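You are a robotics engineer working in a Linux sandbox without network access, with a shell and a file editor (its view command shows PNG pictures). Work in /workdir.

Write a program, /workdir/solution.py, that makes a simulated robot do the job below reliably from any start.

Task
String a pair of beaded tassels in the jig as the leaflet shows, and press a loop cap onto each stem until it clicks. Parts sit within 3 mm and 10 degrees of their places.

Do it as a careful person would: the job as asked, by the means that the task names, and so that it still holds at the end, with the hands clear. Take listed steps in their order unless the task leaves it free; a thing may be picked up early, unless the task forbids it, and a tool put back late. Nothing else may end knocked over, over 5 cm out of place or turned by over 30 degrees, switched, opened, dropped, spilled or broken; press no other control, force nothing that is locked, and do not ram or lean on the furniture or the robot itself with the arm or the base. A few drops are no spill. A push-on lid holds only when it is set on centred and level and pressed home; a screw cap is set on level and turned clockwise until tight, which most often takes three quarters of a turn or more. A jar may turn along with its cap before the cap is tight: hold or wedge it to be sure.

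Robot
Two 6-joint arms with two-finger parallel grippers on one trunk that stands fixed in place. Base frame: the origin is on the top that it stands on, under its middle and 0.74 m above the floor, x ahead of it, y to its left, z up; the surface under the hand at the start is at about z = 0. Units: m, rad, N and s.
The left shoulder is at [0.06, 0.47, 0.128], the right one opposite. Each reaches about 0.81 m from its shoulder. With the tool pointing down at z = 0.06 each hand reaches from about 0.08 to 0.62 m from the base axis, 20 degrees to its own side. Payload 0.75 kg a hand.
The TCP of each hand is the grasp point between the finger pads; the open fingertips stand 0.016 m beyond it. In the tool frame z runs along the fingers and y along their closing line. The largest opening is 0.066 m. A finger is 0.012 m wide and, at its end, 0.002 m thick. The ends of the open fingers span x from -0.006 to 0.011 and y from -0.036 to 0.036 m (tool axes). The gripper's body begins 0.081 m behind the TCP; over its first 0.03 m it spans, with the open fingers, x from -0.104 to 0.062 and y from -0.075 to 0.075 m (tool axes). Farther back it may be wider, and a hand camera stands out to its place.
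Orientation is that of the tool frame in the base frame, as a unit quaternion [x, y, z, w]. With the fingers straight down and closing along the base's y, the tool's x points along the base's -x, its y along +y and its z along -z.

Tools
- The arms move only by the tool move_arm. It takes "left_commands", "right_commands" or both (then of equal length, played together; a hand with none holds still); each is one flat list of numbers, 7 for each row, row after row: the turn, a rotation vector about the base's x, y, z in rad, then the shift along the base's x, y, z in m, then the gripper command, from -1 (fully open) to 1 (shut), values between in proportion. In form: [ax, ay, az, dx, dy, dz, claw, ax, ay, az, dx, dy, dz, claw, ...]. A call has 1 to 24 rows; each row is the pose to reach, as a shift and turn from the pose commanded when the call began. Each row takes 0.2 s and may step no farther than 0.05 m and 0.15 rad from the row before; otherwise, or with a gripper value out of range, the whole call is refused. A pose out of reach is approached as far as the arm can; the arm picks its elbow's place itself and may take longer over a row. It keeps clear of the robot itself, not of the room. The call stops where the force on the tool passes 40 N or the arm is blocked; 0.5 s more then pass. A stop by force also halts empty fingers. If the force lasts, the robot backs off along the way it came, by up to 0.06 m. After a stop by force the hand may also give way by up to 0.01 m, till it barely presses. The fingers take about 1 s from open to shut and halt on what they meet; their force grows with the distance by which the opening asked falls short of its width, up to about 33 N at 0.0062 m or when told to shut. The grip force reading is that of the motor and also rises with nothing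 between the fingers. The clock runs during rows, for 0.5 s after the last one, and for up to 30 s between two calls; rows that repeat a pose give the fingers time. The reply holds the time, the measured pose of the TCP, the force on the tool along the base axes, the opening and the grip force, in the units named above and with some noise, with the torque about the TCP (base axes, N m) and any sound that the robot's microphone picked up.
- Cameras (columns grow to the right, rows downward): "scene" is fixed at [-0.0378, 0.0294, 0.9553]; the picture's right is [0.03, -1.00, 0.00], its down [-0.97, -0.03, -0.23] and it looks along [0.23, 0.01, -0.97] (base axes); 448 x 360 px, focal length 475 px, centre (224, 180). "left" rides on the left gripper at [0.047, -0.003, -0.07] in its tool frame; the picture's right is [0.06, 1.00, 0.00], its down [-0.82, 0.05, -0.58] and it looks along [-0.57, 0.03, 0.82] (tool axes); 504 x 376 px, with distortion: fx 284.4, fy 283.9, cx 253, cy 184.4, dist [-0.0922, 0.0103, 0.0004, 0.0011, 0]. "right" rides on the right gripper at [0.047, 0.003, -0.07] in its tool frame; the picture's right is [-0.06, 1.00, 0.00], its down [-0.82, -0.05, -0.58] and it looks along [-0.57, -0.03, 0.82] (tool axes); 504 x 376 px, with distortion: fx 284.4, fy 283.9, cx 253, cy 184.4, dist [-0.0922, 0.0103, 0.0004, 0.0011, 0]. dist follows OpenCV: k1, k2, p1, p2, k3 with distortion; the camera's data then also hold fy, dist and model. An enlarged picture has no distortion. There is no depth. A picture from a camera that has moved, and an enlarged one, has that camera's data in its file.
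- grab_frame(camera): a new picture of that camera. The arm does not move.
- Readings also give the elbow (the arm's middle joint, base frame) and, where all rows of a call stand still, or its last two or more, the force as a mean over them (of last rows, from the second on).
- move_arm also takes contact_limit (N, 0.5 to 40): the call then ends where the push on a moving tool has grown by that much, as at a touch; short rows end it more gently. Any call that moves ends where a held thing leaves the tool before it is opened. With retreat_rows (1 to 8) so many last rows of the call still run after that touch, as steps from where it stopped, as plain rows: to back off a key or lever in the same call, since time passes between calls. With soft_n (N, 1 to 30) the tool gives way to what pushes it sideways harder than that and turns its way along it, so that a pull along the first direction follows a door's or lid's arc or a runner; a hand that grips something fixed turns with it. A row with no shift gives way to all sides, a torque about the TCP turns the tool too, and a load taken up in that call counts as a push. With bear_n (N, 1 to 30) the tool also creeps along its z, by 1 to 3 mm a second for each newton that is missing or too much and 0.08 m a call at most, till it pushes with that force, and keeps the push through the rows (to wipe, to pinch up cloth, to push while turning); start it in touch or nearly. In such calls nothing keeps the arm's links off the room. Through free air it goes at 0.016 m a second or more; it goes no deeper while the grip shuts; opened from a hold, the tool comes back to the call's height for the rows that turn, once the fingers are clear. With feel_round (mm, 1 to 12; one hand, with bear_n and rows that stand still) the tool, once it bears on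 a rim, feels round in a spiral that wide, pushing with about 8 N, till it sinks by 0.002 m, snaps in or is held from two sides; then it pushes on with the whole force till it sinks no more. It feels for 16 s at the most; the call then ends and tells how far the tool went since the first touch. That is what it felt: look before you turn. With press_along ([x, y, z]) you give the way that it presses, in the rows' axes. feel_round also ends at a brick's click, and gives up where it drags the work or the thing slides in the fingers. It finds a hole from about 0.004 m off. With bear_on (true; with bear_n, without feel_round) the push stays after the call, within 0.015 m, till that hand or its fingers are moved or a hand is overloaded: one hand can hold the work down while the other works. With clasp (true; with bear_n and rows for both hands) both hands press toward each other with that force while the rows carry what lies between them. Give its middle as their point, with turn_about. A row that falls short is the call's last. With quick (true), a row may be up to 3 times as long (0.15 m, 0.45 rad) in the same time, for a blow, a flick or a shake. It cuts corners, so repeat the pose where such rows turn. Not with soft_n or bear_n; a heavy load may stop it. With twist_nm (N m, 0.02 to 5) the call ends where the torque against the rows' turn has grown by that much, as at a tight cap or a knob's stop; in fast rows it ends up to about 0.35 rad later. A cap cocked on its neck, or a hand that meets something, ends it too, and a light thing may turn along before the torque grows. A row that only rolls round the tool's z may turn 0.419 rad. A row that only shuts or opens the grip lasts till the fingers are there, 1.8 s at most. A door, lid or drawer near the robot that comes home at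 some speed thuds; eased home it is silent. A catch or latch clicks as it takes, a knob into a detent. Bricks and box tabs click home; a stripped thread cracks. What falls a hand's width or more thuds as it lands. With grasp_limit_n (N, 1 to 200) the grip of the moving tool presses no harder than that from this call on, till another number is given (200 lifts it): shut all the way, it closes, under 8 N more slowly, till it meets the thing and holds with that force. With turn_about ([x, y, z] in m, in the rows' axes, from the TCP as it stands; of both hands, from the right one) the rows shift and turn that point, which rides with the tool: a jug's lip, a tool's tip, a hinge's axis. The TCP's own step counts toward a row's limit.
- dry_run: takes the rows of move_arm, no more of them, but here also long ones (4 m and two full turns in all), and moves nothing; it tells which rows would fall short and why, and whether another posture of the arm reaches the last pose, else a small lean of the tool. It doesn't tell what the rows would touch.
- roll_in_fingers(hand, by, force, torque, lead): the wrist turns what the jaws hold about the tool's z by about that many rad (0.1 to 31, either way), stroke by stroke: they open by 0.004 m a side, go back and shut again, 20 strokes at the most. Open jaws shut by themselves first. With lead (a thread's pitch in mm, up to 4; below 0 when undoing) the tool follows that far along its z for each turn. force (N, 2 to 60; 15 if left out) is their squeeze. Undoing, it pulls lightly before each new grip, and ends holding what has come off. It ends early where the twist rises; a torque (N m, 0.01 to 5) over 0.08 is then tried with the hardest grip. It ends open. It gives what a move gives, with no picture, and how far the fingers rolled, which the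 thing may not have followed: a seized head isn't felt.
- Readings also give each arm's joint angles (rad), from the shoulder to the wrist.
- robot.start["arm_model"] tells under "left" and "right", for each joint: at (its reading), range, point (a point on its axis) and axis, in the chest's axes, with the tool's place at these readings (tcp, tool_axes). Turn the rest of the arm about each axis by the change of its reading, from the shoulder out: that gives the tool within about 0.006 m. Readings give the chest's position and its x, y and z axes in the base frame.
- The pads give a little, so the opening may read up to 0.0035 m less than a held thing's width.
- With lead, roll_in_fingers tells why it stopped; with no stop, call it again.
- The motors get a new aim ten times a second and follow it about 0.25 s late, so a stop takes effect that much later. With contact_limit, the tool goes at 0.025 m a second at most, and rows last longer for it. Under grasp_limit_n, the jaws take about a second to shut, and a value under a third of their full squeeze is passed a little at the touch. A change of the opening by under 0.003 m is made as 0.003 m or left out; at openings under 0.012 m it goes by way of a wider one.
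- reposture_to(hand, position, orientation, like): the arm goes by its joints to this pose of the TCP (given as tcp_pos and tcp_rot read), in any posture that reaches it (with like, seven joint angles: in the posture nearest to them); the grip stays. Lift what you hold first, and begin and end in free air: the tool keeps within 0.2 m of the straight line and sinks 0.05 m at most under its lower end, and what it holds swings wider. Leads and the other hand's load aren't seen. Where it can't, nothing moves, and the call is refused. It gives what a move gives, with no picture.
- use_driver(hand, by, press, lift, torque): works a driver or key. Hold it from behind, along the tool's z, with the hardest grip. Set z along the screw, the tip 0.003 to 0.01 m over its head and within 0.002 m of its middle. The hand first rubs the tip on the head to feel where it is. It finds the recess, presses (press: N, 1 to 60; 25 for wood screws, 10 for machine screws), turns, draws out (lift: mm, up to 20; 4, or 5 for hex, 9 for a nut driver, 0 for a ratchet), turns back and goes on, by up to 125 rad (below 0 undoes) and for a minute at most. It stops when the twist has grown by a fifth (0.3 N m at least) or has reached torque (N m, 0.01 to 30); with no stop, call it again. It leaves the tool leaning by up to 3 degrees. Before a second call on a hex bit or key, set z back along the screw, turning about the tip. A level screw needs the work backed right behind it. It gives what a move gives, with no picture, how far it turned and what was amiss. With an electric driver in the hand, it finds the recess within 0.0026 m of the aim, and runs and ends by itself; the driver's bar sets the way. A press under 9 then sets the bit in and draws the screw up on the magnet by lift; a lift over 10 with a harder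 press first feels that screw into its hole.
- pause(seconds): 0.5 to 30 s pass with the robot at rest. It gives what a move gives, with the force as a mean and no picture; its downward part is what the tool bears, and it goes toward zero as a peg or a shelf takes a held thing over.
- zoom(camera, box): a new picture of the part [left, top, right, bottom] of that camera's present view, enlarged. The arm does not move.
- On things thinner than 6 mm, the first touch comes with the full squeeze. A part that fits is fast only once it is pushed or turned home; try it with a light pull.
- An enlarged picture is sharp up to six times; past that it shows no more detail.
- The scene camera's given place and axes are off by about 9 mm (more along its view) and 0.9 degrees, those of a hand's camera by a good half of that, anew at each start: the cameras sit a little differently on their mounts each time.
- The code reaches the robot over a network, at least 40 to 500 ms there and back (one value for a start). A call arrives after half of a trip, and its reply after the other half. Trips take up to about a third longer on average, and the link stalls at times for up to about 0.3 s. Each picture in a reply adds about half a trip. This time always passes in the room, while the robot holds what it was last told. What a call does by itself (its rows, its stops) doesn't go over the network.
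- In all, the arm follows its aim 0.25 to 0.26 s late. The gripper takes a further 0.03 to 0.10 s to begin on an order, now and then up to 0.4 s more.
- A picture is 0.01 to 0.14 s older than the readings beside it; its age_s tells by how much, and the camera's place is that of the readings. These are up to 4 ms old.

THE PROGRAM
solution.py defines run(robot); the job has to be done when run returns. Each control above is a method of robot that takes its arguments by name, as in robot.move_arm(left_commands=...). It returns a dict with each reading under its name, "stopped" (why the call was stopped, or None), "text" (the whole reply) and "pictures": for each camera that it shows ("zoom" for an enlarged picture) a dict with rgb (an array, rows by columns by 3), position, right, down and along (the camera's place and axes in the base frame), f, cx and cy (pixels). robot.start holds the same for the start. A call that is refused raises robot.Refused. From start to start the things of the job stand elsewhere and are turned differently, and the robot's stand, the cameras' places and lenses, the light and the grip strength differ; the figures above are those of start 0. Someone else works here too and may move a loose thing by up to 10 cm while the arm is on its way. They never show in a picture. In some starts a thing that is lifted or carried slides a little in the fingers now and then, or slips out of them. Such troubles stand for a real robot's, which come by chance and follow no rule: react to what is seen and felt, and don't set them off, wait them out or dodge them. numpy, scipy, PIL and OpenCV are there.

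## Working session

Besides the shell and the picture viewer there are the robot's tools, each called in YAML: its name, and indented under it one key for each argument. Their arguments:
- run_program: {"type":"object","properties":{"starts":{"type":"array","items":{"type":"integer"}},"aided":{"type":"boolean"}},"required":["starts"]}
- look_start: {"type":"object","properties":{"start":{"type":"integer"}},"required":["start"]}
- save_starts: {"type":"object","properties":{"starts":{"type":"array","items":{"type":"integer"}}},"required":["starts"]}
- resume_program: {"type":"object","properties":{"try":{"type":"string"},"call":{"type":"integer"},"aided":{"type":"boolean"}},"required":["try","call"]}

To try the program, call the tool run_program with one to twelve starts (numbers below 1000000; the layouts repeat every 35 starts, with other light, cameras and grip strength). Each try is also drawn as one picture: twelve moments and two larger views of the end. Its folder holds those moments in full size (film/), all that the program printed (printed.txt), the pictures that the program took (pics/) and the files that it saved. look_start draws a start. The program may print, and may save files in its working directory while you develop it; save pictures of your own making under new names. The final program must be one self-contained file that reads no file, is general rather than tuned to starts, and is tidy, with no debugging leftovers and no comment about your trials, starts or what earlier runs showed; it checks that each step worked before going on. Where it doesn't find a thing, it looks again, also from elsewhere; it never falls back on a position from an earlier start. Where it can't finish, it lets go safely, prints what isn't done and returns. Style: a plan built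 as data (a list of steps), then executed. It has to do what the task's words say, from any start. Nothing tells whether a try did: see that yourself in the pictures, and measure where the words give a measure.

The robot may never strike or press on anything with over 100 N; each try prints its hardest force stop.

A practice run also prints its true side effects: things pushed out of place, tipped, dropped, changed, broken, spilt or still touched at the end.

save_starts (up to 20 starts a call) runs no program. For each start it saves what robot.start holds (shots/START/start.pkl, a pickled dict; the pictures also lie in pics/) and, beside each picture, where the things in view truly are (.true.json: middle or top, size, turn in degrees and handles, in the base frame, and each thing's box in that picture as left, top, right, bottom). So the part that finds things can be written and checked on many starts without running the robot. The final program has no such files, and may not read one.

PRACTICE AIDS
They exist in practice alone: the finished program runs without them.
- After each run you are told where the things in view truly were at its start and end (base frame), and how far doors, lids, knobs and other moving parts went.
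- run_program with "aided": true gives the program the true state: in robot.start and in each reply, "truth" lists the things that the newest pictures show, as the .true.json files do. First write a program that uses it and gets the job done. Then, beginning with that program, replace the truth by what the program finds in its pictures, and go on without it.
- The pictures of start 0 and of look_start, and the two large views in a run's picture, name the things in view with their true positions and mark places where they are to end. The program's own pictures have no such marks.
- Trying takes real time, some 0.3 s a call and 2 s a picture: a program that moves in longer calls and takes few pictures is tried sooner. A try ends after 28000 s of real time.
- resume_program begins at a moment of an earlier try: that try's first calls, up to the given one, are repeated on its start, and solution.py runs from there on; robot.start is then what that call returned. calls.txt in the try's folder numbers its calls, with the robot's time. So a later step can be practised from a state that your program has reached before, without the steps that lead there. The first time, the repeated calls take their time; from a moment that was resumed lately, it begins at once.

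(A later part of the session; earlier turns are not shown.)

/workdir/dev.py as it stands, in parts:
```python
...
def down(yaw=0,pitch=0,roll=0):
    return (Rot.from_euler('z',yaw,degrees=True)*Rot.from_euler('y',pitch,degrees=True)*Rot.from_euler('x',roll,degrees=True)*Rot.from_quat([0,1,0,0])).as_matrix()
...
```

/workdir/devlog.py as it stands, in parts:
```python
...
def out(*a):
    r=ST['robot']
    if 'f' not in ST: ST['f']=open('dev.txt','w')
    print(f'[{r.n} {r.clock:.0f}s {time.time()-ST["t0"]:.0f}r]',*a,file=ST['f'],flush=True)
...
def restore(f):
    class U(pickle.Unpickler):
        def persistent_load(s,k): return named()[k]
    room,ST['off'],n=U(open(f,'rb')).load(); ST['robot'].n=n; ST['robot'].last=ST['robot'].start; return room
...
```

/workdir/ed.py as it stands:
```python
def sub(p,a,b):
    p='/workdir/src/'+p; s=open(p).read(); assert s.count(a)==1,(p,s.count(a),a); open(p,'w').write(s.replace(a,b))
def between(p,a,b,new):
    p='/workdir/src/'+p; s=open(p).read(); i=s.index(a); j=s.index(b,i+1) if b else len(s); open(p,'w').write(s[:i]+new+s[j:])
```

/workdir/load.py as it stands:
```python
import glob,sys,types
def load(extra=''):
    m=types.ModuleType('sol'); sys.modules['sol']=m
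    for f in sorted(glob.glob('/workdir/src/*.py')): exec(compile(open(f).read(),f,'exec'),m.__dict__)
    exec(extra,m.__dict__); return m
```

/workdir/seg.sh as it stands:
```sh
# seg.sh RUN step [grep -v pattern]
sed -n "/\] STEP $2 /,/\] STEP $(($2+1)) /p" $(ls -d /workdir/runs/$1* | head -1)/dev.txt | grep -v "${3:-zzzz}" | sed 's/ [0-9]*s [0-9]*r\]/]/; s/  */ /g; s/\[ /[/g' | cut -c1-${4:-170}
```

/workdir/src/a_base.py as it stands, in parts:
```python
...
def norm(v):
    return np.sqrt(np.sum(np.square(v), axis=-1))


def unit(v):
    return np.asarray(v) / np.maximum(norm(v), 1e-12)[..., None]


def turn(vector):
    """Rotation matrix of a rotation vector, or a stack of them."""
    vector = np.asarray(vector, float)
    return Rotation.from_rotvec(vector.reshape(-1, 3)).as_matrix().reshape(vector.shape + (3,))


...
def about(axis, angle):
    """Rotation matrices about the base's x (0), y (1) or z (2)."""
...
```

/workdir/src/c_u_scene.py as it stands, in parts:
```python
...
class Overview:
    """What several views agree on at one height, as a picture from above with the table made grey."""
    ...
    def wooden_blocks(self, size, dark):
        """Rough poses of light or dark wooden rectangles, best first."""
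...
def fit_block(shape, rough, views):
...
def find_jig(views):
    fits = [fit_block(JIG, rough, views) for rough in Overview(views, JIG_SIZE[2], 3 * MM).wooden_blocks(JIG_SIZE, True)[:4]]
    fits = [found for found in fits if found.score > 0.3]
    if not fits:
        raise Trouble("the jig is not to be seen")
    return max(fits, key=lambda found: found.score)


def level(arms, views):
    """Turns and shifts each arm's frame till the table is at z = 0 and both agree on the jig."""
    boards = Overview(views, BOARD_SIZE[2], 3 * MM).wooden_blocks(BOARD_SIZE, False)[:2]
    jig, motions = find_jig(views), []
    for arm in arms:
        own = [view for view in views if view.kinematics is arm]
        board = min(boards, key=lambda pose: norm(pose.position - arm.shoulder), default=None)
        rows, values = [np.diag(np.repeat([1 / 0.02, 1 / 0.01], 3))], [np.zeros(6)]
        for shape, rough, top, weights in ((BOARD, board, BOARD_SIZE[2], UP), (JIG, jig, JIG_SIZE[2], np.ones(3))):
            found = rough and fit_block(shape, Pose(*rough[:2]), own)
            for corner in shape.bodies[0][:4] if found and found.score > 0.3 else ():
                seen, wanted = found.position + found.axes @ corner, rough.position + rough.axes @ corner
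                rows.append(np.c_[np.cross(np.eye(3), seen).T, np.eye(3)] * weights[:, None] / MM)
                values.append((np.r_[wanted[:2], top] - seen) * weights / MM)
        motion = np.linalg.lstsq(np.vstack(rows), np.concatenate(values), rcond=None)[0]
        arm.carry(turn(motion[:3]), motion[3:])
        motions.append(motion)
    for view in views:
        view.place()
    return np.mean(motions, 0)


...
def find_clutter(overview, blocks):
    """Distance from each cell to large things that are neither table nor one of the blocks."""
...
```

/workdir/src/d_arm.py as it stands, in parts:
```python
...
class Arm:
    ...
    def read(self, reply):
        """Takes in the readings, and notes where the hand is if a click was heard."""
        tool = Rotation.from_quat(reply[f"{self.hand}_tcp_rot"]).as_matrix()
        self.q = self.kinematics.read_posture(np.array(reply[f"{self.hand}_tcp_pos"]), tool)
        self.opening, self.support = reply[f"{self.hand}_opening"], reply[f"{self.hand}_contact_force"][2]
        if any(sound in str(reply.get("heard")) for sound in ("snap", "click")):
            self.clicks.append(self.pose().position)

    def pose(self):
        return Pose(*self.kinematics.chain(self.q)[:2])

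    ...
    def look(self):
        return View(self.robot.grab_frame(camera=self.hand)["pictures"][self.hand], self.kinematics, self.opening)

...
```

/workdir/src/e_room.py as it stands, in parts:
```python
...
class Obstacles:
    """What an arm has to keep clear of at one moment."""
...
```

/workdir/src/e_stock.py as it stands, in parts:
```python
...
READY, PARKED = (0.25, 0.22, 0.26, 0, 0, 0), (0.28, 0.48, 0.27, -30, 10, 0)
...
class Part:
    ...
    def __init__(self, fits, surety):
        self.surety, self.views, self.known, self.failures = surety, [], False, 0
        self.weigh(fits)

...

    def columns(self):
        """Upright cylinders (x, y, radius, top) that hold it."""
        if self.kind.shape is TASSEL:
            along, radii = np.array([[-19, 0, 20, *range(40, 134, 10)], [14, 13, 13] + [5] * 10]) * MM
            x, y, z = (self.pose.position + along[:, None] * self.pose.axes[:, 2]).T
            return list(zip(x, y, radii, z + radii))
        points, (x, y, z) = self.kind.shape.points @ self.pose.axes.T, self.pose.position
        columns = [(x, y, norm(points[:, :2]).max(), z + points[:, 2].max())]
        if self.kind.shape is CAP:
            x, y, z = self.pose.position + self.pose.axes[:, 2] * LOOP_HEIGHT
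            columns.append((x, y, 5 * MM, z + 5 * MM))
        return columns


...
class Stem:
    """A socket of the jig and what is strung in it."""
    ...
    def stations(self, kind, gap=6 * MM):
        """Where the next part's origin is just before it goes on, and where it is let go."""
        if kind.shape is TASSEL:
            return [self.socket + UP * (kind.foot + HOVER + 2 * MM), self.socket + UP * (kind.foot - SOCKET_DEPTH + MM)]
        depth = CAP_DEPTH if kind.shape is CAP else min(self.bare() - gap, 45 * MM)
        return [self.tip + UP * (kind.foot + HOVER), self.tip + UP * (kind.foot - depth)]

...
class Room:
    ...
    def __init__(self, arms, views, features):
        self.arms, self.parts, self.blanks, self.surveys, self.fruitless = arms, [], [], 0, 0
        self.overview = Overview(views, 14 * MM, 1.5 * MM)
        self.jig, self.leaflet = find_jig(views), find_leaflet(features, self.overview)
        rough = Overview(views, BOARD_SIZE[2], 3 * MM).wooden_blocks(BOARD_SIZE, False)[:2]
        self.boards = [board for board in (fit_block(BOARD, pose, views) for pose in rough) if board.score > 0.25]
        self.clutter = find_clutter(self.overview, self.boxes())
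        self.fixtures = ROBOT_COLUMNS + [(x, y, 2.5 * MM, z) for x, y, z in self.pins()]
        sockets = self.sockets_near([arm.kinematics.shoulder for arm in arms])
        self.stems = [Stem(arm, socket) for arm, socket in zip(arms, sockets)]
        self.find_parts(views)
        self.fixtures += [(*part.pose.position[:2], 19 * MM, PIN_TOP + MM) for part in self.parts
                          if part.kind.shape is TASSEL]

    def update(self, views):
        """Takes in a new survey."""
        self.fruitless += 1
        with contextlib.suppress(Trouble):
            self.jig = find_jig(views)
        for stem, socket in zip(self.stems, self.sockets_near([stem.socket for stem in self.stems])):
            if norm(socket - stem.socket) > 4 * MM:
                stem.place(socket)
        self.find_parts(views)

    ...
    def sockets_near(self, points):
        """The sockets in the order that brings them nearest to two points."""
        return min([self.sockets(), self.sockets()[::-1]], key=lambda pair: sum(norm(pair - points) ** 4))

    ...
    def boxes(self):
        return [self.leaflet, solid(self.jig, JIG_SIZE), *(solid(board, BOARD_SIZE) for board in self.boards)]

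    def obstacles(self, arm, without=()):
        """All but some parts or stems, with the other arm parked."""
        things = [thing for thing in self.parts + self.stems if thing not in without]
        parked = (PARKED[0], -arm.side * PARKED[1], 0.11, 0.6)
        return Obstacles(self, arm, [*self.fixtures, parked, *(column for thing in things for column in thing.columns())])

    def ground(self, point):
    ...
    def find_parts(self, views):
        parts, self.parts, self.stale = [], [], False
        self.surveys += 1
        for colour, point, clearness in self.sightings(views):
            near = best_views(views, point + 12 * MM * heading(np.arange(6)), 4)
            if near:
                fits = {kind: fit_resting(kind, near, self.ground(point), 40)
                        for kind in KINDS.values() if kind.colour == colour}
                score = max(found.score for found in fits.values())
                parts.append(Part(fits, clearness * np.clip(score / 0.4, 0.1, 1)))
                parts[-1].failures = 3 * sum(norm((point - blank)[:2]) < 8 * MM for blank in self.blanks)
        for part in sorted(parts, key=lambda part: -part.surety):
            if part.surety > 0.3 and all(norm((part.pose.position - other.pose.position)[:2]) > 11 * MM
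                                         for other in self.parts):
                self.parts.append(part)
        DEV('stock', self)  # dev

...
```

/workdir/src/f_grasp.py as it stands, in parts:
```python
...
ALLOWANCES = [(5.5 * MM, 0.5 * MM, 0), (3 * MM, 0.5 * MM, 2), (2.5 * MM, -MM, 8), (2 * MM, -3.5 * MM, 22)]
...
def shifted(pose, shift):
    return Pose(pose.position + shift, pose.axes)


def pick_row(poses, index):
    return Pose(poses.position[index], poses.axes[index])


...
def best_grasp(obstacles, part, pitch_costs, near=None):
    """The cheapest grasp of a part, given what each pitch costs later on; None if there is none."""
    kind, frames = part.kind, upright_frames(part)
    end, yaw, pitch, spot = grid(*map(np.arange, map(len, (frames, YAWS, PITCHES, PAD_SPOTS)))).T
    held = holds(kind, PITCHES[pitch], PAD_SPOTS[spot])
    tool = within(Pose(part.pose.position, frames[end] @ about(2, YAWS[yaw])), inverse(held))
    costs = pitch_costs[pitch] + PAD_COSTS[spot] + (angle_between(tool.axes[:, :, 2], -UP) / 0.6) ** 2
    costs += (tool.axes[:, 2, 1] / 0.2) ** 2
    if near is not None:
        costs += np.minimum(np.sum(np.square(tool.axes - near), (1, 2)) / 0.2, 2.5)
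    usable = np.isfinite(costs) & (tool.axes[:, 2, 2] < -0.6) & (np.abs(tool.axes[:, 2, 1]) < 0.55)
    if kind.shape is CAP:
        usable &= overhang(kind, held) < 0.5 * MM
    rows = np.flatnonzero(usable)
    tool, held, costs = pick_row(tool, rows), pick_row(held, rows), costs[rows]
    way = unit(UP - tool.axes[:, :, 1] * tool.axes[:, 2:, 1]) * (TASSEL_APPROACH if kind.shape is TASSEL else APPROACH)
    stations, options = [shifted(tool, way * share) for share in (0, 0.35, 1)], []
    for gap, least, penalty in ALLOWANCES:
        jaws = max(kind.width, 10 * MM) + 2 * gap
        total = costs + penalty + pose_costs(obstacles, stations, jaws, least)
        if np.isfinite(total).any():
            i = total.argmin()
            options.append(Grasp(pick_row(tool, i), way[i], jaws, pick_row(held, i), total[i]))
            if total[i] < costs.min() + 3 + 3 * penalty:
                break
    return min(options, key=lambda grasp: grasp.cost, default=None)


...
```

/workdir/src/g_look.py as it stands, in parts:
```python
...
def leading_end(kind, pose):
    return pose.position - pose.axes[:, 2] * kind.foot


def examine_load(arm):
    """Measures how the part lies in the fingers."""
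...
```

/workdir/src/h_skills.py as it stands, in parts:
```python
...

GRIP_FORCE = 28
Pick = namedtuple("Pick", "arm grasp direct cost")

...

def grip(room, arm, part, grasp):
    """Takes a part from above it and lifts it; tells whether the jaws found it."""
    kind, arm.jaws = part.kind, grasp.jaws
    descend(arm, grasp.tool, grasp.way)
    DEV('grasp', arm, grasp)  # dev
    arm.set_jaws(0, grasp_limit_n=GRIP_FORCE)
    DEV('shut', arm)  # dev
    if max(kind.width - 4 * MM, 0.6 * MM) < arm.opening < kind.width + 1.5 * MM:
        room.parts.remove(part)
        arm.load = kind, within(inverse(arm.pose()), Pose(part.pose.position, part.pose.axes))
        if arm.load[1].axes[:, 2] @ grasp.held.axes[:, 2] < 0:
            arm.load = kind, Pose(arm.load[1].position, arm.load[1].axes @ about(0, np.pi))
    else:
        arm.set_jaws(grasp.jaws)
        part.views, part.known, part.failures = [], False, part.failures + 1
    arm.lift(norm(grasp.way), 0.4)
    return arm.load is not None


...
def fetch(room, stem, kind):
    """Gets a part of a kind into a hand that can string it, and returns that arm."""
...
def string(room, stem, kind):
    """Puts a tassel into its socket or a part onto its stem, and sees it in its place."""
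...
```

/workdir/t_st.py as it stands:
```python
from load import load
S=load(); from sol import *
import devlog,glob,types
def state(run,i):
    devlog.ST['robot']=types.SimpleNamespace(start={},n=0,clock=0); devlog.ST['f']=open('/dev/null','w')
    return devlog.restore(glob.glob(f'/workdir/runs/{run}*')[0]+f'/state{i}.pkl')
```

resume_program:
  try: "023_start69"
  call: 172
  aided: true

```text
start 69: the program ran to its end; ended at 344 s after 32 calls; force stops 0; side effects: tassel ball is still touched; picture: runs/028_start69/film.png
truly, at the start (base frame, m): tassel jig middle [0.241, 0.145, 0.021], turned -158.0 degrees; pink tassel middle [0.309, 0.361, 0.09], turned 90.0 degrees; brass bell cap middle [0.253, 0.361, 0.016], turned 90.0 degrees; pink silk ball middle [0.318, 0.245, 0.02], turned -95.0 degrees; stone spacer middle [0.109, 0.338, 0.005], turned -154.0 degrees; green drum bead middle [0.197, 0.361, 0.019], turned 90.0 degrees; stone spacer middle [0.161, 0.359, 0.005], turned -80.0 degrees; pearl bead middle [0.253, 0.305, 0.015], turned 90.0 degrees; pink tassel middle [0.309, -0.181, 0.09], turned 90.0 degrees; brass bell cap middle [0.253, -0.181, 0.016], turned 90.0 degrees; pink silk ball middle [0.212, -0.137, 0.02], turned -45.0 degrees; stone spacer middle [0.177, -0.036, 0.009], turned -57.0 degrees; green drum bead middle [0.35, -0.096, 0.01], turned 92.0 degrees; stone spacer middle [0.334, -0.033, 0.005], turned 23.0 degrees; pearl bead middle [0.18, -0.188, 0.015], turned 110.0 degrees; yellow t-shirt middle [0.322, -0.394, 0.009], its own corners (two of the hem, then the upper outer ends) [[0.388, -0.273, 0.002], [0.381, -0.275, 0.016], [0.459, -0.375, 0.009], [0.468, -0.385, 0.01]], the middle of its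 top edge [0.226, -0.297, 0.023], 32% lying open
truly, at the end (base frame, m): tassel jig middle [0.241, 0.145, 0.021], turned -158.0 degrees; pink tassel middle [0.288, 0.163, 0.096], turned 53.0 degrees; brass bell cap middle [0.289, 0.164, 0.084], turned 77.0 degrees; pink silk ball middle [0.338, 0.246, 0.048], turned -165.0 degrees; stone spacer middle [0.109, 0.338, 0.005], turned -154.0 degrees; green drum bead middle [0.296, 0.41, 0.019], turned 54.0 degrees; stone spacer middle [0.158, 0.359, 0.005], turned -80.0 degrees; pearl bead middle [0.31, 0.331, 0.015], turned 54.0 degrees; pink tassel middle [0.195, 0.127, 0.096], turned 116.0 degrees; brass bell cap middle [0.195, 0.126, 0.084], turned 24.0 degrees; pink silk ball middle [0.212, -0.138, 0.02], turned -46.0 degrees; stone spacer middle [0.177, -0.037, 0.009], turned -57.0 degrees; green drum bead middle [0.35, -0.096, 0.01], turned 92.0 degrees; stone spacer middle [0.334, -0.033, 0.005], turned 23.0 degrees; pearl bead middle [0.179, -0.189, 0.015], turned 109.0 degrees; brass loop cap middle [0.238, 0.358, 0.015], turned 76.0 degrees
away in tool [ 0.1 -1.  -0. ] 0.007972106033075662
gripped [1.6, -1.8, 3.9] 24.5 [('pink silk', [0.316, 0.246, 0.02], 5, -94.0), ('green dru', [0.194, 0.361, 0.019], 0, 90.0), ('pearl bea', [0.251, 0.305, 0.015], 0, 91.0)]
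pressed [-5.8, 6.8, 20.8] 24.6 [('pink silk', [0.316, 0.245, 0.02], 4, -94.0), ('green dru', [0.194, 0.359, 0.019], 0, 90.0), ('pearl bea', [0.251, 0.304, 0.015], 0, 90.0)]
turned 6.0 [-7.0, 6.2, 15.2] 24.5 [('pink silk', [0.322, 0.246, 0.019], 0, -106.0), ('green dru', [0.221, 0.38, 0.019], 0, 80.0), ('pearl bea', [0.267, 0.316, 0.015], 0, 80.0)]
turned 12.0 [-2.1, 4.5, 15.3] 24.5 [('pink silk', [0.329, 0.247, 0.02], 4, -120.0), ('green dru', [0.264, 0.402, 0.024], 2, 66.0), ('pearl bea', [0.293, 0.328, 0.018], 2, 66.0)]
turned 18.0 [0.1, 5.7, 17.0] 24.5 [('pink silk', [0.333, 0.246, 0.021], 9, -137.0), ('green dru', [0.297, 0.411, 0.019], 0, 55.0), ('pearl bea', [0.312, 0.332, 0.015], 0, 55.0)]
turned 24.0 [1.7, 6.0, 17.9] 24.5 [('pink silk', [0.336, 0.248, 0.021], 15, -151.0), ('green dru', [0.297, 0.41, 0.019], 0, 55.0), ('pearl bea', [0.311, 0.332, 0.015], 0, 55.0)]
turned 30.0 [2.4, 5.4, 19.7] 24.5 [('pink silk', [0.338, 0.249, 0.021], 23, -164.0), ('green dru', [0.296, 0.41, 0.019], 0, 54.0), ('pearl bea', [0.31, 0.332, 0.015], 0, 54.0)]
lifted [1.2, -0.4, -6.8] 24.5 [('pink silk', [0.338, 0.247, 0.032], 23, -165.0), ('green dru', [0.296, 0.41, 0.019], 0, 54.0), ('pearl bea', [0.31, 0.331, 0.015], 0, 54.0)]
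lifted [0.3, -0.7, -7.9] 24.5 [('pink silk', [0.338, 0.247, 0.047], 23, -165.0), ('green dru', [0.296, 0.41, 0.019], 0, 54.0), ('pearl bea', [0.31, 0.331, 0.015], 0, 54.0)]
```

```bash
cd /workdir && echo "0 25 14 0" > tmp/mode.txt
```

```text
(no output)
```

resume_program:
  try: "023_start69"
  call: 172
  aided: true

```text
start 69: the program ran to its end; ended at 338 s after 31 calls; force stops 1, the hardest at 44 N; side effects: tassel ball is still touched; picture: runs/029_start69/film.png
truly, at the start (base frame, m): tassel jig middle [0.241, 0.145, 0.021], turned -158.0 degrees; pink tassel middle [0.309, 0.361, 0.09], turned 90.0 degrees; brass bell cap middle [0.253, 0.361, 0.016], turned 90.0 degrees; pink silk ball middle [0.318, 0.245, 0.02], turned -95.0 degrees; stone spacer middle [0.109, 0.338, 0.005], turned -154.0 degrees; green drum bead middle [0.197, 0.361, 0.019], turned 90.0 degrees; stone spacer middle [0.161, 0.359, 0.005], turned -80.0 degrees; pearl bead middle [0.253, 0.305, 0.015], turned 90.0 degrees; pink tassel middle [0.309, -0.181, 0.09], turned 90.0 degrees; brass bell cap middle [0.253, -0.181, 0.016], turned 90.0 degrees; pink silk ball middle [0.212, -0.137, 0.02], turned -45.0 degrees; stone spacer middle [0.177, -0.036, 0.009], turned -57.0 degrees; green drum bead middle [0.35, -0.096, 0.01], turned 92.0 degrees; stone spacer middle [0.334, -0.033, 0.005], turned 23.0 degrees; pearl bead middle [0.18, -0.188, 0.015], turned 110.0 degrees; yellow t-shirt middle [0.322, -0.394, 0.009], its own corners (two of the hem, then the upper outer ends) [[0.388, -0.273, 0.002], [0.381, -0.275, 0.016], [0.459, -0.375, 0.009], [0.468, -0.385, 0.01]], the middle of its top edge [0.226, -0.297, 0.023], 32% lying open
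truly, at the end (base frame, m): tassel jig middle [0.241, 0.145, 0.021], turned -158.0 degrees; pink tassel middle [0.288, 0.163, 0.096], turned 53.0 degrees; brass bell cap middle [0.289, 0.164, 0.084], turned 77.0 degrees; pink silk ball middle [0.332, 0.234, 0.05], turned -95.0 degrees; stone spacer middle [0.109, 0.338, 0.005], turned -154.0 degrees; green drum bead middle [0.197, 0.349, 0.019], turned 91.0 degrees; stone spacer middle [0.158, 0.359, 0.005], turned -81.0 degrees; pearl bead middle [0.255, 0.295, 0.015], turned 92.0 degrees; pink tassel middle [0.195, 0.127, 0.096], turned 116.0 degrees; brass bell cap middle [0.195, 0.126, 0.084], turned 24.0 degrees; pink silk ball middle [0.212, -0.138, 0.02], turned -46.0 degrees; stone spacer middle [0.177, -0.037, 0.009], turned -57.0 degrees; green drum bead middle [0.35, -0.096, 0.01], turned 92.0 degrees; stone spacer middle [0.334, -0.033, 0.005], turned 23.0 degrees; pearl bead middle [0.179, -0.189, 0.015], turned 109.0 degrees; brass loop cap middle [0.181, 0.282, 0.015], turned 108.0 degrees
away in tool [ 0.1 -1.  -0. ] 0.007893147516927955
gripped [-3.8, 5.0, 7.2] 24.5 [('pink silk', [0.315, 0.246, 0.02], 4, -95.0), ('green dru', [0.194, 0.362, 0.019], 0, 90.0), ('pearl bea', [0.251, 0.306, 0.015], 0, 90.0)]
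pressed [-1.0, 1.0, 0.0] 24.5 [('pink silk', [0.316, 0.246, 0.02], 3, -95.0), ('green dru', [0.194, 0.36, 0.019], 0, 90.0), ('pearl bea', [0.251, 0.305, 0.015], 0, 90.0)]
turned 5.0 [-11.3, 11.0, 26.3] 24.6 [('pink silk', [0.319, 0.243, 0.019], 1, -95.0), ('green dru', [0.197, 0.358, 0.019], 0, 90.0), ('pearl bea', [0.254, 0.302, 0.015], 0, 90.0)]
turned 10.0 [-10.9, 9.4, 26.8] 24.5 [('pink silk', [0.323, 0.24, 0.02], 3, -95.0), ('green dru', [0.2, 0.356, 0.024], 2, 90.0), ('pearl bea', [0.257, 0.3, 0.018], 2, 90.0)]
turned 15.0 [-9.8, 7.5, 23.3] 24.4 [('pink silk', [0.325, 0.239, 0.021], 7, -94.0), ('green dru', [0.196, 0.349, 0.019], 0, 91.0), ('pearl bea', [0.254, 0.296, 0.015], 0, 92.0)]
turned 20.0 [-10.4, 8.2, 24.2] 24.4 [('pink silk', [0.327, 0.238, 0.022], 12, -94.0), ('green dru', [0.196, 0.349, 0.019], 0, 91.0), ('pearl bea', [0.254, 0.296, 0.015], 0, 92.0)]
turned 25.0 [-8.6, 6.9, 27.5] 24.4 [('pink silk', [0.328, 0.237, 0.022], 16, -95.0), ('green dru', [0.197, 0.349, 0.019], 0, 91.0), ('pearl bea', [0.254, 0.295, 0.015], 0, 92.0)]
lifted [0.5, -1.9, -6.6] 24.5 [('pink silk', [0.331, 0.235, 0.035], 16, -95.0), ('green dru', [0.197, 0.349, 0.019], 0, 91.0), ('pearl bea', [0.255, 0.295, 0.015], 0, 92.0)]
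lifted [0.6, -0.8, -6.1] 24.5 [('pink silk', [0.332, 0.235, 0.05], 16, -95.0), ('green dru', [0.197, 0.349, 0.019], 0, 91.0), ('pearl bea', [0.255, 0.295, 0.015], 0, 92.0)]
```

```bash
cd /workdir && cat > tmp/wedge.py <<'E'
from t_st import *
import os
for d in sorted(glob.glob('runs/02[0-3]_*')):
    if not os.path.exists(d+'/state0.pkl'): continue
    try: room=state(d[5:],0)
    except Exception as e: print(d,'ERR',e); continue
    pins=room.pins(); out=[]; on=[]
    for p in room.parts:
        dd=norm((pins-p.pose.position)[:,:2]).min()
        if p.kind.two_ended and 3*MM<dd<p.kind.width/2-0.5*MM and p.surety>.6: out.append(f'{p.kind.name} {dd*1e3:.1f}')
        elif dd<=3*MM: on.append(dd)
    print(d[5:],'L',int(d.split('start')[1])%35,len(room.boards),'on-pin max %.1f'%(max(on,default=0)*1e3),out)
E
PYTHONPATH=.:$PYTHONPATH python3 tmp/wedge.py
```

```text
021_start50 L 15 2 on-pin max 1.0 ['spare bead 3.7']
021_start51 L 16 2 on-pin max 1.1 ['spare bead 3.8']
021_start58 L 23 2 on-pin max 1.4 ['spare bead 3.4']
021_start6 L 6 2 on-pin max 0.7 ['spare bead 4.4']
021_start60 L 25 2 on-pin max 0.7 ['spare bead 4.4']
021_start61 L 26 2 on-pin max 1.7 ['spare bead 4.6']
021_start62 L 27 2 on-pin max 2.8 []
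021_start66 L 31 2 on-pin max 1.1 ['drum bead 9.3', 'spare bead 3.3']
022_start37 L 2 2 on-pin max 1.5 ['spare bead 3.5']
022_start39 L 4 2 on-pin max 2.8 []
022_start40 L 5 2 on-pin max 1.4 ['spare bead 4.1']
022_start42 L 7 2 on-pin max 1.0 ['spare bead 3.5']
022_start43 L 8 2 on-pin max 1.2 ['spare bead 3.5']
022_start44 L 9 2 on-pin max 1.0 ['spare bead 3.6', 'drum bead 3.5']
022_start45 L 10 2 on-pin max 0.8 ['spare bead 3.5']
022_start46 L 11 2 on-pin max 1.4 ['spare bead 4.2', 'drum bead 9.4']
022_start48 L 13 2 on-pin max 2.1 ['spare bead 3.6']
022_start49 L 14 2 on-pin max 2.3 ['spare bead 3.7']
022_start51 L 16 2 on-pin max 1.5 ['spare bead 3.1']
022_start53 L 18 2 on-pin max 1.6 ['spare bead 3.6']
023_start39 L 4 2 on-pin max 2.8 []
023_start54 L 19 2 on-pin max 2.0 ['spare bead 4.1']
023_start55 L 20 2 on-pin max 1.6 ['drum bead 3.4', 'spare bead 3.8']
023_start57 L 22 2 on-pin max 1.2 ['spare bead 3.3']
023_start59 L 24 2 on-pin max 0.9 ['spare bead 4.1']
023_start63 L 28 2 on-pin max 1.4 ['spare bead 3.3']
023_start64 L 29 2 on-pin max 2.9 ['spare bead 3.3', 'spare bead 3.6']
023_start65 L 30 2 on-pin max 1.2 ['spare bead 4.3']
023_start67 L 32 2 on-pin max 1.0 ['spare bead 3.4']
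023_start68 L 33 2 on-pin max 3.0 []
023_start69 L 34 2 on-pin max 1.1 ['silk ball 10.2', 'spare bead 4.0']
023_start79 L 9 2 on-pin max 3.0 ['spare bead 3.9']
```

```bash
cd /workdir && cat > tmp/e.py <<'E'
import ed
# boards and pins
ed.sub('c_u_scene.py','''def level(arms, views):''','''def find_boards(views):
    rough = Overview(views, BOARD_SIZE[2], 3 * MM).wooden_blocks(BOARD_SIZE, False)[:2]
    return [board for board in (fit_block(BOARD, pose, views) for pose in rough) if board.score > 0.25]


def level(arms, views):''')
ed.between('e_stock.py','''        rough = Overview(views, BOARD_SIZE[2], 3 * MM).wooden_blocks''','''    def update(self''','''        self.boards = find_boards(views)
        self.clutter = find_clutter(self.overview, self.boxes())
        sockets = self.sockets_near([arm.kinematics.shoulder for arm in arms])
        self.stems = [Stem(arm, socket) for arm, socket in zip(arms, sockets)]
        self.find_parts(views)
        self.fixtures = ROBOT_COLUMNS + [(*part.pose.position[:2], 19 * MM, PIN_TOP + MM) for part in self.parts
                                         if part.kind.shape is TASSEL]

''')
ed.sub('e_stock.py','''            self.jig = find_jig(views)
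        for stem''','''            self.jig = find_jig(views)
        self.boards = max(find_boards(views), self.boards, key=len)
        for stem''')
ed.sub('e_stock.py','''        parked = (PARKED[0], -arm.side * PARKED[1], 0.11, 0.6)
        return Obstacles(self, arm, [*self.fixtures, parked, *(column for thing in things for column in thing.columns())])
''','''        columns = self.fixtures + [(PARKED[0], -arm.side * PARKED[1], 0.11, 0.6)]
        columns += [(x, y, 2.5 * MM, z) for x, y, z in self.pins()]
        return Obstacles(self, arm, columns + [column for thing in things for column in thing.columns()])
''')
ed.sub('e_stock.py','''                self.parts.append(part)
''','''                part.off_pin = min((part.pose.position - self.pins()) * [1, 1, 0], key=norm, default=X)
                self.parts.append(part)
''')
ed.sub('e_stock.py','''        self.surety, self.views, self.known, self.failures = surety, [], False, 0
''','''        self.surety, self.views, self.known, self.failures, self.off_pin = surety, [], False, 0, X
''')
ed.sub('e_stock.py','''    def columns(self):
        """Upright cylinders (x, y, radius, top) that hold it."""''','''    def prising(self):
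        """The turn that rolls a bead off a pin which is wedged in its side; zero if none is."""
        wedged = self.kind.two_ended and 5.5 * MM < norm(self.off_pin) < self.kind.width / 2 - 1.2 * MM
        return np.cross(UP, unit(self.off_pin)) * 20 * DEG * wedged

    def columns(self):
        """Upright cylinders (x, y, radius, top) that hold it."""''')
ed.sub('f_grasp.py','''def pick_row(''','''def rolled(pose, pivot, twist):
    return Pose(pivot + (pose.position - pivot) @ turn(twist).T, turn(twist) @ pose.axes)


def pick_row(''')
ed.sub('f_grasp.py','''    costs += (tool.axes[:, 2, 1] / 0.2) ** 2
''','''    costs += (tool.axes[:, 2, 1] / 0.2) ** 2 + (tool.axes[:, :, 1] @ part.prising() / (4 * DEG)) ** 2
''')
ed.sub('f_grasp.py','''    for gap, least, penalty in ALLOWANCES:
''','''    if part.prising().any():
        stations.append(shifted(rolled(tool, part.pose.position, part.prising()), UP * 7 * MM))
    for gap, least, penalty in ALLOWANCES:
''')
ed.sub('h_skills.py','''def grip(room''','''def prise(arm, twist):
    """Rolls the held bead off a pin, bearing on it so that the board stays down."""
    here, foot = arm.pose(), leading_end(*arm.load)
    for share in np.linspace(0, 1, 7):
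        arm.push(rolled(here, here.position + here.axes @ foot, share * twist), foot, -UP * PRISING_FORCE)


def grip(room''')
ed.sub('h_skills.py','GRIP_FORCE = 28\n','GRIP_FORCE, PRISING_FORCE = 28, 24\n')
ed.sub('h_skills.py','''arm.load[1].axes @ about(0, np.pi))
''','''arm.load[1].axes @ about(0, np.pi))
        if part.prising().any():
            prise(arm, part.prising())
''')
E
PYTHONPATH=. python3 tmp/e.py; cat > exp8.py <<'E'
from load import load
S=load(); import devlog,glob
from sol import *
def show(robot,arm,tag):
    arm.look()
    T=robot.last.get('truth',[]); robot.pause(seconds=0.5)
    print(tag,robot.last[arm.hand+'_contact_force'],round(arm.opening*1e3,1),[(t['name'][:9],t['centre'],t['tilt'],t['yaw']) for t in T if t['centre'][1]>.2 and ('silk' in t['name'] or 'pearl' in t['name'] or 'drum' in t['name'])])
def main(robot):
    devlog.ST['robot']=robot
    room=devlog.restore(glob.glob('/workdir/runs/023_start69*')[0]+'/state4.pkl')
    for part in room.parts: part.off_pin = min((part.pose.position - room.pins()) * [1, 1, 0], key=norm, default=X)
    push=Arm.push
    def p2(s,*a): r=push(s,*a); show(robot,s,str(r)); return r
    Arm.push=p2
    string(room,room.stems[0],KINDS['silk ball'])
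E
sed -n 1,40p t_tas.py | cut -c1-200; sh seg.sh 023_start79 0 "target\|crossing" | head -30
```

```text
from vw import *
from viz import draw
from mont import mont
V={x[0]:x for x in read_views('015')}; ims=[]
for i in (1,13,2,14,5,16):
    n,tag,nm,f,v,g,T,off=V[i]
    p=patch(v,f.position,.04 if tag=='examine' else .028,held=tag=='held'); p.rgb=(255*(p.rgb/255.)**.6).astype(np.uint8)
    ims.append(draw(TASSEL,f,p,440))
mont(ims,'tmp/m.png',3)
[40] STEP 0 set the tassel in place 0
[40] pick tassel [364. 359.3 37.2] known False left direct True cost 0.2
[42] examine tassel #1 0.51 at [364.3 358.8 39.8] moved [0.3 -0.4 2.5] tilt 0 [('pink', -1, 0, 50, 0)] {'tasse': 33, 'silk ': 12} 1 pink
[42] pick tassel [364.3 358.8 39.8] known True left direct True cost 0.3
[46] grasp miss [-0.5 0.3 1.7] cost 0.3 jaws 21 tilt 5 pitch 5 spot [-3.6 0. 94.7]
[47] shut opening 1.5 force 24.5 
[49] held tassel #2 0.42 at [-3.2 0.4 98.8] moved [0.2 0.1 0.6] turned 1 pitch 6 roll -0 
[55] held tassel #5 0.40 at [-2.5 0.2 97.3] moved [0.6 -0.2 -1.5] turned 0 pitch 6 roll -0 
[58] hover miss [0.1 0.2 0.5] F [0.3, 0.6, 0.8] op 1.5 
[59] down miss [-0.1 0. -0. ] F [0.7, -0.2, 4.4] op 1.5 
[60] held tassel #6 0.44 at [-2.2 0.2 96.3] moved [0.4 0. -0.9] turned 0 pitch 6 roll -0 
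[61] down miss [0. -0.5 -0.2] F [-0.5, -1.1, 4.5] op 1.5 
[62] down miss [-0.1 -0.5 0.5] F [1.2, -1.8, 7.0] op 1.5 
[63] held tassel #7 0.35 at [-3. 0.6 96.5] moved [-0.9 0.4 0.2] turned 1 pitch 7 roll -1 
[66] done [('pink', 0, -1, 96, 0)]
[66] STEP 1 set the tassel in place 1
```

resume_program:
  try: "023_start69"
  call: 172
  aided: true

```text
start 69: the program crashed; ended at 459 s after 123 calls; force stops 1, the hardest at 40 N; side effects: tassel ball is still touched; picture: runs/030_start69/film.png
truly, at the start (base frame, m): tassel jig middle [0.241, 0.145, 0.021], turned -158.0 degrees; pink tassel middle [0.309, 0.361, 0.09], turned 90.0 degrees; brass bell cap middle [0.253, 0.361, 0.016], turned 90.0 degrees; pink silk ball middle [0.318, 0.245, 0.02], turned -95.0 degrees; stone spacer middle [0.109, 0.338, 0.005], turned -154.0 degrees; green drum bead middle [0.197, 0.361, 0.019], turned 90.0 degrees; stone spacer middle [0.161, 0.359, 0.005], turned -80.0 degrees; pearl bead middle [0.253, 0.305, 0.015], turned 90.0 degrees; pink tassel middle [0.309, -0.181, 0.09], turned 90.0 degrees; brass bell cap middle [0.253, -0.181, 0.016], turned 90.0 degrees; pink silk ball middle [0.212, -0.137, 0.02], turned -45.0 degrees; stone spacer middle [0.177, -0.036, 0.009], turned -57.0 degrees; green drum bead middle [0.35, -0.096, 0.01], turned 92.0 degrees; stone spacer middle [0.334, -0.033, 0.005], turned 23.0 degrees; pearl bead middle [0.18, -0.188, 0.015], turned 110.0 degrees; yellow t-shirt middle [0.322, -0.394, 0.009], its own corners (two of the hem, then the upper outer ends) [[0.388, -0.273, 0.002], [0.381, -0.275, 0.016], [0.459, -0.375, 0.009], [0.468, -0.385, 0.01]], the middle of its top edge [0.226, -0.297, 0.023], 32%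 lying open
truly, at the end (base frame, m): tassel jig middle [0.242, 0.143, 0.021], turned -161.0 degrees; pink tassel middle [0.29, 0.159, 0.096], turned 51.0 degrees; brass bell cap middle [0.291, 0.158, 0.084], turned 78.0 degrees; pink silk ball middle [0.288, 0.157, 0.205], turned -60.0 degrees; stone spacer middle [0.11, 0.338, 0.005], turned -154.0 degrees; green drum bead middle [0.088, 0.355, 0.01], turned 134.0 degrees; stone spacer middle [0.137, 0.35, 0.005], turned -106.0 degrees; pearl bead middle [0.036, 0.354, 0.008], turned 143.0 degrees; pink tassel middle [0.198, 0.122, 0.096], turned 111.0 degrees; brass bell cap middle [0.197, 0.122, 0.084], turned 29.0 degrees; pink silk ball middle [0.212, -0.138, 0.02], turned -46.0 degrees; stone spacer middle [0.177, -0.037, 0.009], turned -57.0 degrees; green drum bead middle [0.35, -0.096, 0.01], turned 92.0 degrees; stone spacer middle [0.334, -0.033, 0.005], turned 23.0 degrees; pearl bead middle [0.179, -0.189, 0.015], turned 109.0 degrees; brass loop cap middle [0.163, 0.411, 0.006], turned -80.0 degrees
None [3.6, -11.9, 34.6] 24.6 [('pink silk', [0.315, 0.248, 0.02], 3, -95.0), ('green dru', [0.193, 0.363, 0.019], 0, 91.0), ('pearl bea', [0.25, 0.307, 0.015], 0, 91.0)]
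None [-6.4, -4.8, 37.3] 24.6 [('pink silk', [0.314, 0.251, 0.019], 1, -94.0), ('green dru', [0.192, 0.365, 0.019], 0, 91.0), ('pearl bea', [0.249, 0.31, 0.015], 0, 91.0)]
None [-3.2, 1.5, 5.1] 24.6 [('pink silk', [0.314, 0.252, 0.02], 1, -95.0), ('green dru', [0.192, 0.367, 0.021], 1, 91.0), ('pearl bea', [0.249, 0.311, 0.016], 1, 91.0)]
None [-7.0, 2.9, 3.9] 24.6 [('pink silk', [0.316, 0.253, 0.021], 3, -94.0), ('green dru', [0.194, 0.368, 0.026], 3, 91.0), ('pearl bea', [0.251, 0.312, 0.019], 3, 91.0)]
None [-9.6, 1.6, 7.2] 24.8 [('pink silk', [0.317, 0.253, 0.02], 3, -92.0), ('green dru', [0.19, 0.362, 0.024], 2, 91.0), ('pearl bea', [0.25, 0.309, 0.018], 2, 93.0)]
None [-8.7, 3.9, 8.1] 24.6 [('pink silk', [0.318, 0.25, 0.02], 4, -84.0), ('green dru', [0.178, 0.342, 0.024], 2, 95.0), ('pearl bea', [0.244, 0.298, 0.018], 2, 98.0)]
None [-9.0, 3.3, 9.7] 24.6 [('pink silk', [0.32, 0.249, 0.021], 6, -80.0), ('green dru', [0.174, 0.332, 0.028], 3, 98.0), ('pearl bea', [0.243, 0.291, 0.02], 4, 102.0)]
Traceback (most recent call last):
  File "solution.py", line 3, in run
    def run(robot): exp8.main(rec.Rec(robot))
                    ~~~~~~~~~^^^^^^^^^^^^^^^^
  File "/workdir/exp8.py", line 15, in main
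    string(room,room.stems[0],KINDS['silk ball'])
    ~~~~~~^^^^^^^^^^^^^^^^^^^^^^^^^^^^^^^^^^^^^^^
  File "/workdir/src/h_skills.py", line 210, in string
    raise Trouble(f"the {kind.name} does not go on")
sol.Trouble: the silk ball does not go on
```

```bash
cd /workdir && cat > tmp/e.py <<'E'
import ed
ed.between('h_skills.py','''    here, foot = arm.pose(), leading_end(*arm.load)''','def grip(','''    here, foot, force = arm.pose(), leading_end(*arm.load), PRISING_FORCE / 2
    for share in np.r_[0, np.linspace(0, 1, 8)]:
        arm.push(rolled(here, here.position + here.axes @ foot, share * twist), foot, -UP * force)
        force = np.clip(force + 0.5 * (PRISING_FORCE - arm.support), 0, PRISING_FORCE)


''')
ed.sub('h_skills.py','28, 24\n','28, 28\n')
E
PYTHONPATH=. python3 tmp/e.py; python3 - <<'E'
s=open('exp8.py').read()
s=s.replace("    arm.look()\n    T=robot.last.get('truth',[]); robot.pause(seconds=0.5)\n","    F=robot.last[arm.hand+'_contact_force']; arm.look()\n    T=robot.last.get('truth',[])\n").replace("print(tag,robot.last[arm.hand+'_contact_force']","print(tag,F")
s=s.replace("    string(room,room.stems[0],KINDS['silk ball'])","    arm=fetch(room,room.stems[0],KINDS['silk ball']); show(robot,arm,'up'); examine_load(arm)")
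open('exp8.py','w').write(s)
E
sh seg.sh 023_start79 1 "target\|crossing" | head -24; sh seg.sh 023_start67 1 "target\|crossing" | head -24;
```

```text
[66] STEP 1 set the tassel in place 1
[66] pick tassel [360.8 -171.9 36.9] known False right direct True cost 25.9
[69] examine tassel #9 0.61 at [359.7 -172. 38.9] moved [-1.1 -0.1 2. ] tilt 1 [('pink', 3, 2, 51, 0)] {'tasse': 39, 'silk ': 33} 1 pink
[69] pick tassel [359.7 -172. 38.9] known True right direct False cost 14.5
[73] grasp miss [0.4 0.2 0. ] cost 0.5 jaws 21 tilt 20 pitch 20 spot [-25.8 0. 89.8]
[74] shut opening 1.2 force 24.2 
[76] held tassel #10 0.37 at [-25.3 0.2 91.4] moved [1.1 0.9 0.3] turned 1 pitch 19 roll -0 
[83] put down tassel [400.1 -61. 33.7]
[83] pick tassel [400.1 -61. 33.7] known False right direct True cost 26.0
[86] examine tassel #11 0.68 at [399.2 -62.2 30. ] moved [-0.9 -1.3 -3.8] tilt 2 [('pink', 3, 2, 52, 0)] {'tasse': 40} 1 pink
[86] pick tassel [399.2 -62.2 30. ] known True right direct False cost 14.5
[90] grasp miss [-0.3 1.2 -0.1] cost 0.5 jaws 21 tilt 20 pitch 20 spot [-25.8 0. 89.8]
[91] shut opening 1.2 force 23.6 
[93] held tassel #12 0.22 at [-25.5 -0.1 89.4] moved [0.4 -1.5 -0.6] turned 1 pitch 21 roll 1 
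[100] put down tassel [399.8 -59.5 33. ]
[100] pick tassel [399.8 -59.5 33. ] known False right direct True cost 25.9
[102] examine tassel #13 0.60 at [399.6 -59.1 31.5] moved [-0.2 0.4 -1.5] tilt 2 [('pink', 4, 2, 51, 0)] {'tasse': 33} 1 pink
[102] pick tassel [399.6 -59.1 31.5] known True right direct False cost 14.6
[107] grasp miss [-1. 0.8 -0.9] cost 0.6 jaws 21 tilt 20 pitch 20 spot [-25.8 0. 89.8]
[108] shut opening 1.5 force 23.8 
[110] held tassel #14 0.27 at [-24.9 -0.1 88.8] moved [0.4 -0.5 -0.5] turned 1 pitch 21 roll 0 
[118] put down tassel [399.6 -60.6 32.6]
[118] pick tassel [399.6 -60.6 32.6] known False right direct True cost 25.9
[120] examine tassel #15 0.65 at [399.4 -60.1 31.3] moved [-0.1 0.4 -1.3] tilt 2 [('pink', 3, 2, 51, 0)] {'tasse': 37} 1 pink
[63] STEP 1 set the tassel in place 1
[63] pick tassel [362.6 -184.2 39.1] known False right direct True cost 4.0
[66] examine tassel #9 0.58 at [364.4 -182.9 40.2] moved [1.8 1.3 1.1] tilt 0 [('pink', -1, 3, 50, 0)] {'tasse': 34, 'silk ': 26} 1 pink
[66] pick tassel [364.4 -182.9 40.2] known True right direct True cost 4.2
[69] grasp miss [-0.1 -0.2 -0.6] cost 4.2 jaws 21 tilt 20 pitch 20 spot [-25.8 0. 89.8]
[70] shut opening 1.1 force 33.0 
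[72] held tassel #10 0.38 at [-23.9 -0.5 90. ] moved [1.2 -0.4 0.4] turned 1 pitch 19 roll 0 
[78] held tassel #13 0.26 at [-23.6 -0.7 90.6] moved [0.3 -0.1 0.6] turned 1 pitch 18 roll 1 
[80] hover miss [0.5 0.1 0. ] F [-3.7, -20.8, -5.8] op 1.1 
[81] down miss [0.6 3. 10.7] F [3.2, 17.5, 10.6] op 1.1 
[83] held tassel #14 0.35 at [-21.1 -0.7 90.6] moved [2.5 -0. -0. ] turned 1 pitch 19 roll 1 
[89] held tassel #17 0.31 at [-19.3 -1.6 89.7] moved [1.8 -0.9 -0.9] turned 1 pitch 20 roll 1 
[95] hover miss [0.5 -0.1 1.6] F [-2.0, -17.8, -2.5] op 1.1 
[96] down miss [0.4 1.4 13.6] F [2.2, 5.4, 9.3] op 1.1 
[98] held tassel #18 0.28 at [-13.9 -1.7 90.3] moved [5.3 -0.1 0.7] turned 2 pitch 17 roll 1 
[98] TROUBLE the tassel does not lie in the fingers as it should
[107] put down tassel [241. 1.5 35.3]
[107] pick tassel [241. 1.5 35.3] known False right direct True cost 4.0
[110] examine tassel #19 0.52 at [233.9 -7.3 30.7] moved [-7.2 -8.7 -4.7] tilt 0 [('pink', 1, 5, 51, 0)] {'tasse': 25} 1 pink
[110] pick tassel [233.9 -7.3 30.7] known True right direct True cost 4.0
[112] examine tassel #20 0.52 at [234.1 -7.5 30.6] moved [0.3 -0.3 -0. ] tilt 1 [('pink', 0, 5, 51, 0)] {'tasse': 24} 2 pink
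[112] pick tassel [234.1 -7.5 30.6] known True right direct True cost 4.0
[115] grasp miss [-0.5 -0. -0.7] cost 4.0 jaws 21 tilt 20 pitch 20 spot [-25.8 0. 89.8]
[116] shut opening 1.1 force 33.3 
```

resume_program:
  try: "023_start69"
  call: 172
  aided: true

```text
start 69: the program ran to its end; ended at 329 s after 26 calls; force stops 0; side effects: tassel ball is still touched; tassel board l does not stay where it was left; picture: runs/031_start69/film.png
truly, at the start (base frame, m): tassel jig middle [0.241, 0.145, 0.021], turned -158.0 degrees; pink tassel middle [0.309, 0.361, 0.09], turned 90.0 degrees; brass bell cap middle [0.253, 0.361, 0.016], turned 90.0 degrees; pink silk ball middle [0.318, 0.245, 0.02], turned -95.0 degrees; stone spacer middle [0.109, 0.338, 0.005], turned -154.0 degrees; green drum bead middle [0.197, 0.361, 0.019], turned 90.0 degrees; stone spacer middle [0.161, 0.359, 0.005], turned -80.0 degrees; pearl bead middle [0.253, 0.305, 0.015], turned 90.0 degrees; pink tassel middle [0.309, -0.181, 0.09], turned 90.0 degrees; brass bell cap middle [0.253, -0.181, 0.016], turned 90.0 degrees; pink silk ball middle [0.212, -0.137, 0.02], turned -45.0 degrees; stone spacer middle [0.177, -0.036, 0.009], turned -57.0 degrees; green drum bead middle [0.35, -0.096, 0.01], turned 92.0 degrees; stone spacer middle [0.334, -0.033, 0.005], turned 23.0 degrees; pearl bead middle [0.18, -0.188, 0.015], turned 110.0 degrees; yellow t-shirt middle [0.322, -0.394, 0.009], its own corners (two of the hem, then the upper outer ends) [[0.388, -0.273, 0.002], [0.381, -0.275, 0.016], [0.459, -0.375, 0.009], [0.468, -0.385, 0.01]], the middle of its top edge [0.226, -0.297, 0.023], 32% lying open
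truly, at the end (base frame, m): tassel jig middle [0.241, 0.145, 0.021], turned -158.0 degrees; pink tassel middle [0.288, 0.163, 0.096], turned 53.0 degrees; brass bell cap middle [0.289, 0.164, 0.084], turned 77.0 degrees; pink silk ball middle [0.318, 0.249, 0.051], turned -89.0 degrees; stone spacer middle [0.109, 0.338, 0.005], turned -154.0 degrees; green drum bead middle [0.186, 0.354, 0.049], turned 98.0 degrees; stone spacer middle [0.156, 0.358, 0.005], turned -81.0 degrees; pearl bead middle [0.246, 0.303, 0.046], turned 97.0 degrees; pink tassel middle [0.195, 0.127, 0.096], turned 116.0 degrees; brass bell cap middle [0.195, 0.126, 0.084], turned 24.0 degrees; pink silk ball middle [0.212, -0.138, 0.02], turned -46.0 degrees; stone spacer middle [0.177, -0.037, 0.009], turned -57.0 degrees; green drum bead middle [0.35, -0.096, 0.01], turned 92.0 degrees; stone spacer middle [0.334, -0.033, 0.005], turned 23.0 degrees; pearl bead middle [0.179, -0.189, 0.015], turned 109.0 degrees; brass loop cap middle [0.197, 0.428, 0.007], turned -118.0 degrees
None [1.3, -5.1, 21.7] 24.8 [('pink silk', [0.316, 0.247, 0.02], 4, -95.0), ('green dru', [0.195, 0.362, 0.019], 0, 90.0), ('pearl bea', [0.252, 0.307, 0.015], 0, 90.0)]
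None [4.9, -7.6, 24.7] 24.6 [('pink silk', [0.316, 0.248, 0.02], 3, -94.0), ('green dru', [0.195, 0.364, 0.019], 0, 90.0), ('pearl bea', [0.252, 0.308, 0.015], 0, 90.0)]
None [-4.5, -5.3, 25.5] 24.5 [('pink silk', [0.316, 0.25, 0.019], 2, -94.0), ('green dru', [0.194, 0.365, 0.019], 0, 90.0), ('pearl bea', [0.251, 0.31, 0.015], 0, 90.0)]
None [-7.2, -3.2, 31.0] 24.6 [('pink silk', [0.315, 0.25, 0.019], 1, -95.0), ('green dru', [0.194, 0.366, 0.019], 0, 90.0), ('pearl bea', [0.251, 0.31, 0.015], 0, 90.0)]
None [-9.1, 0.6, 32.5] 24.6 [('pink silk', [0.316, 0.251, 0.02], 1, -94.0), ('green dru', [0.195, 0.366, 0.021], 1, 90.0), ('pearl bea', [0.251, 0.311, 0.016], 1, 90.0)]
None [-9.4, 2.2, 32.2] 24.6 [('pink silk', [0.316, 0.251, 0.02], 2, -94.0), ('green dru', [0.194, 0.365, 0.022], 1, 91.0), ('pearl bea', [0.251, 0.31, 0.017], 1, 91.0)]
None [-9.9, 3.6, 32.3] 24.8 [('pink silk', [0.317, 0.25, 0.02], 4, -93.0), ('green dru', [0.193, 0.363, 0.027], 3, 92.0), ('pearl bea', [0.25, 0.309, 0.02], 4, 92.0)]
None [-10.6, 4.2, 31.2] 24.8 [('pink silk', [0.318, 0.25, 0.021], 5, -92.0), ('green dru', [0.191, 0.359, 0.031], 5, 93.0), ('pearl bea', [0.25, 0.307, 0.022], 5, 93.0)]
None [-11.6, 4.6, 30.3] 24.6 [('pink silk', [0.319, 0.25, 0.021], 8, -91.0), ('green dru', [0.192, 0.358, 0.036], 7, 93.0), ('pearl bea', [0.251, 0.306, 0.025], 7, 94.0)]
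up [0.3, -0.1, -7.6] 24.6 [('pink silk', [0.317, 0.249, 0.051], 16, -89.0), ('green dru', [0.186, 0.354, 0.049], 16, 98.0), ('pearl bea', [0.246, 0.303, 0.046], 16, 97.0)]
```

```bash
cd /workdir && cat > tmp/e.py <<'E'
import ed
ed.between('h_skills.py','''    here, foot, force = arm.pose()''','def grip(','''    here, foot, force = arm.pose(), leading_end(*arm.load), PRISING_FORCE / 2
    slant = 0.5 * unit(np.cross(twist, UP)) - UP
    for share in np.r_[0, np.linspace(0, 1, 8)]:
        arm.push(rolled(here, here.position + here.axes @ foot, share * twist), foot, slant * force)
        force = np.clip(force + 0.5 * (PRISING_FORCE - arm.support), 0, PRISING_FORCE)


''')
ed.sub('h_skills.py','28, 28\n','28, 26\n')
ed.sub('e_stock.py','* 20 * DEG * wedged','* 26 * DEG * wedged')
E
PYTHONPATH=. python3 tmp/e.py
```

```text
(no output)
```

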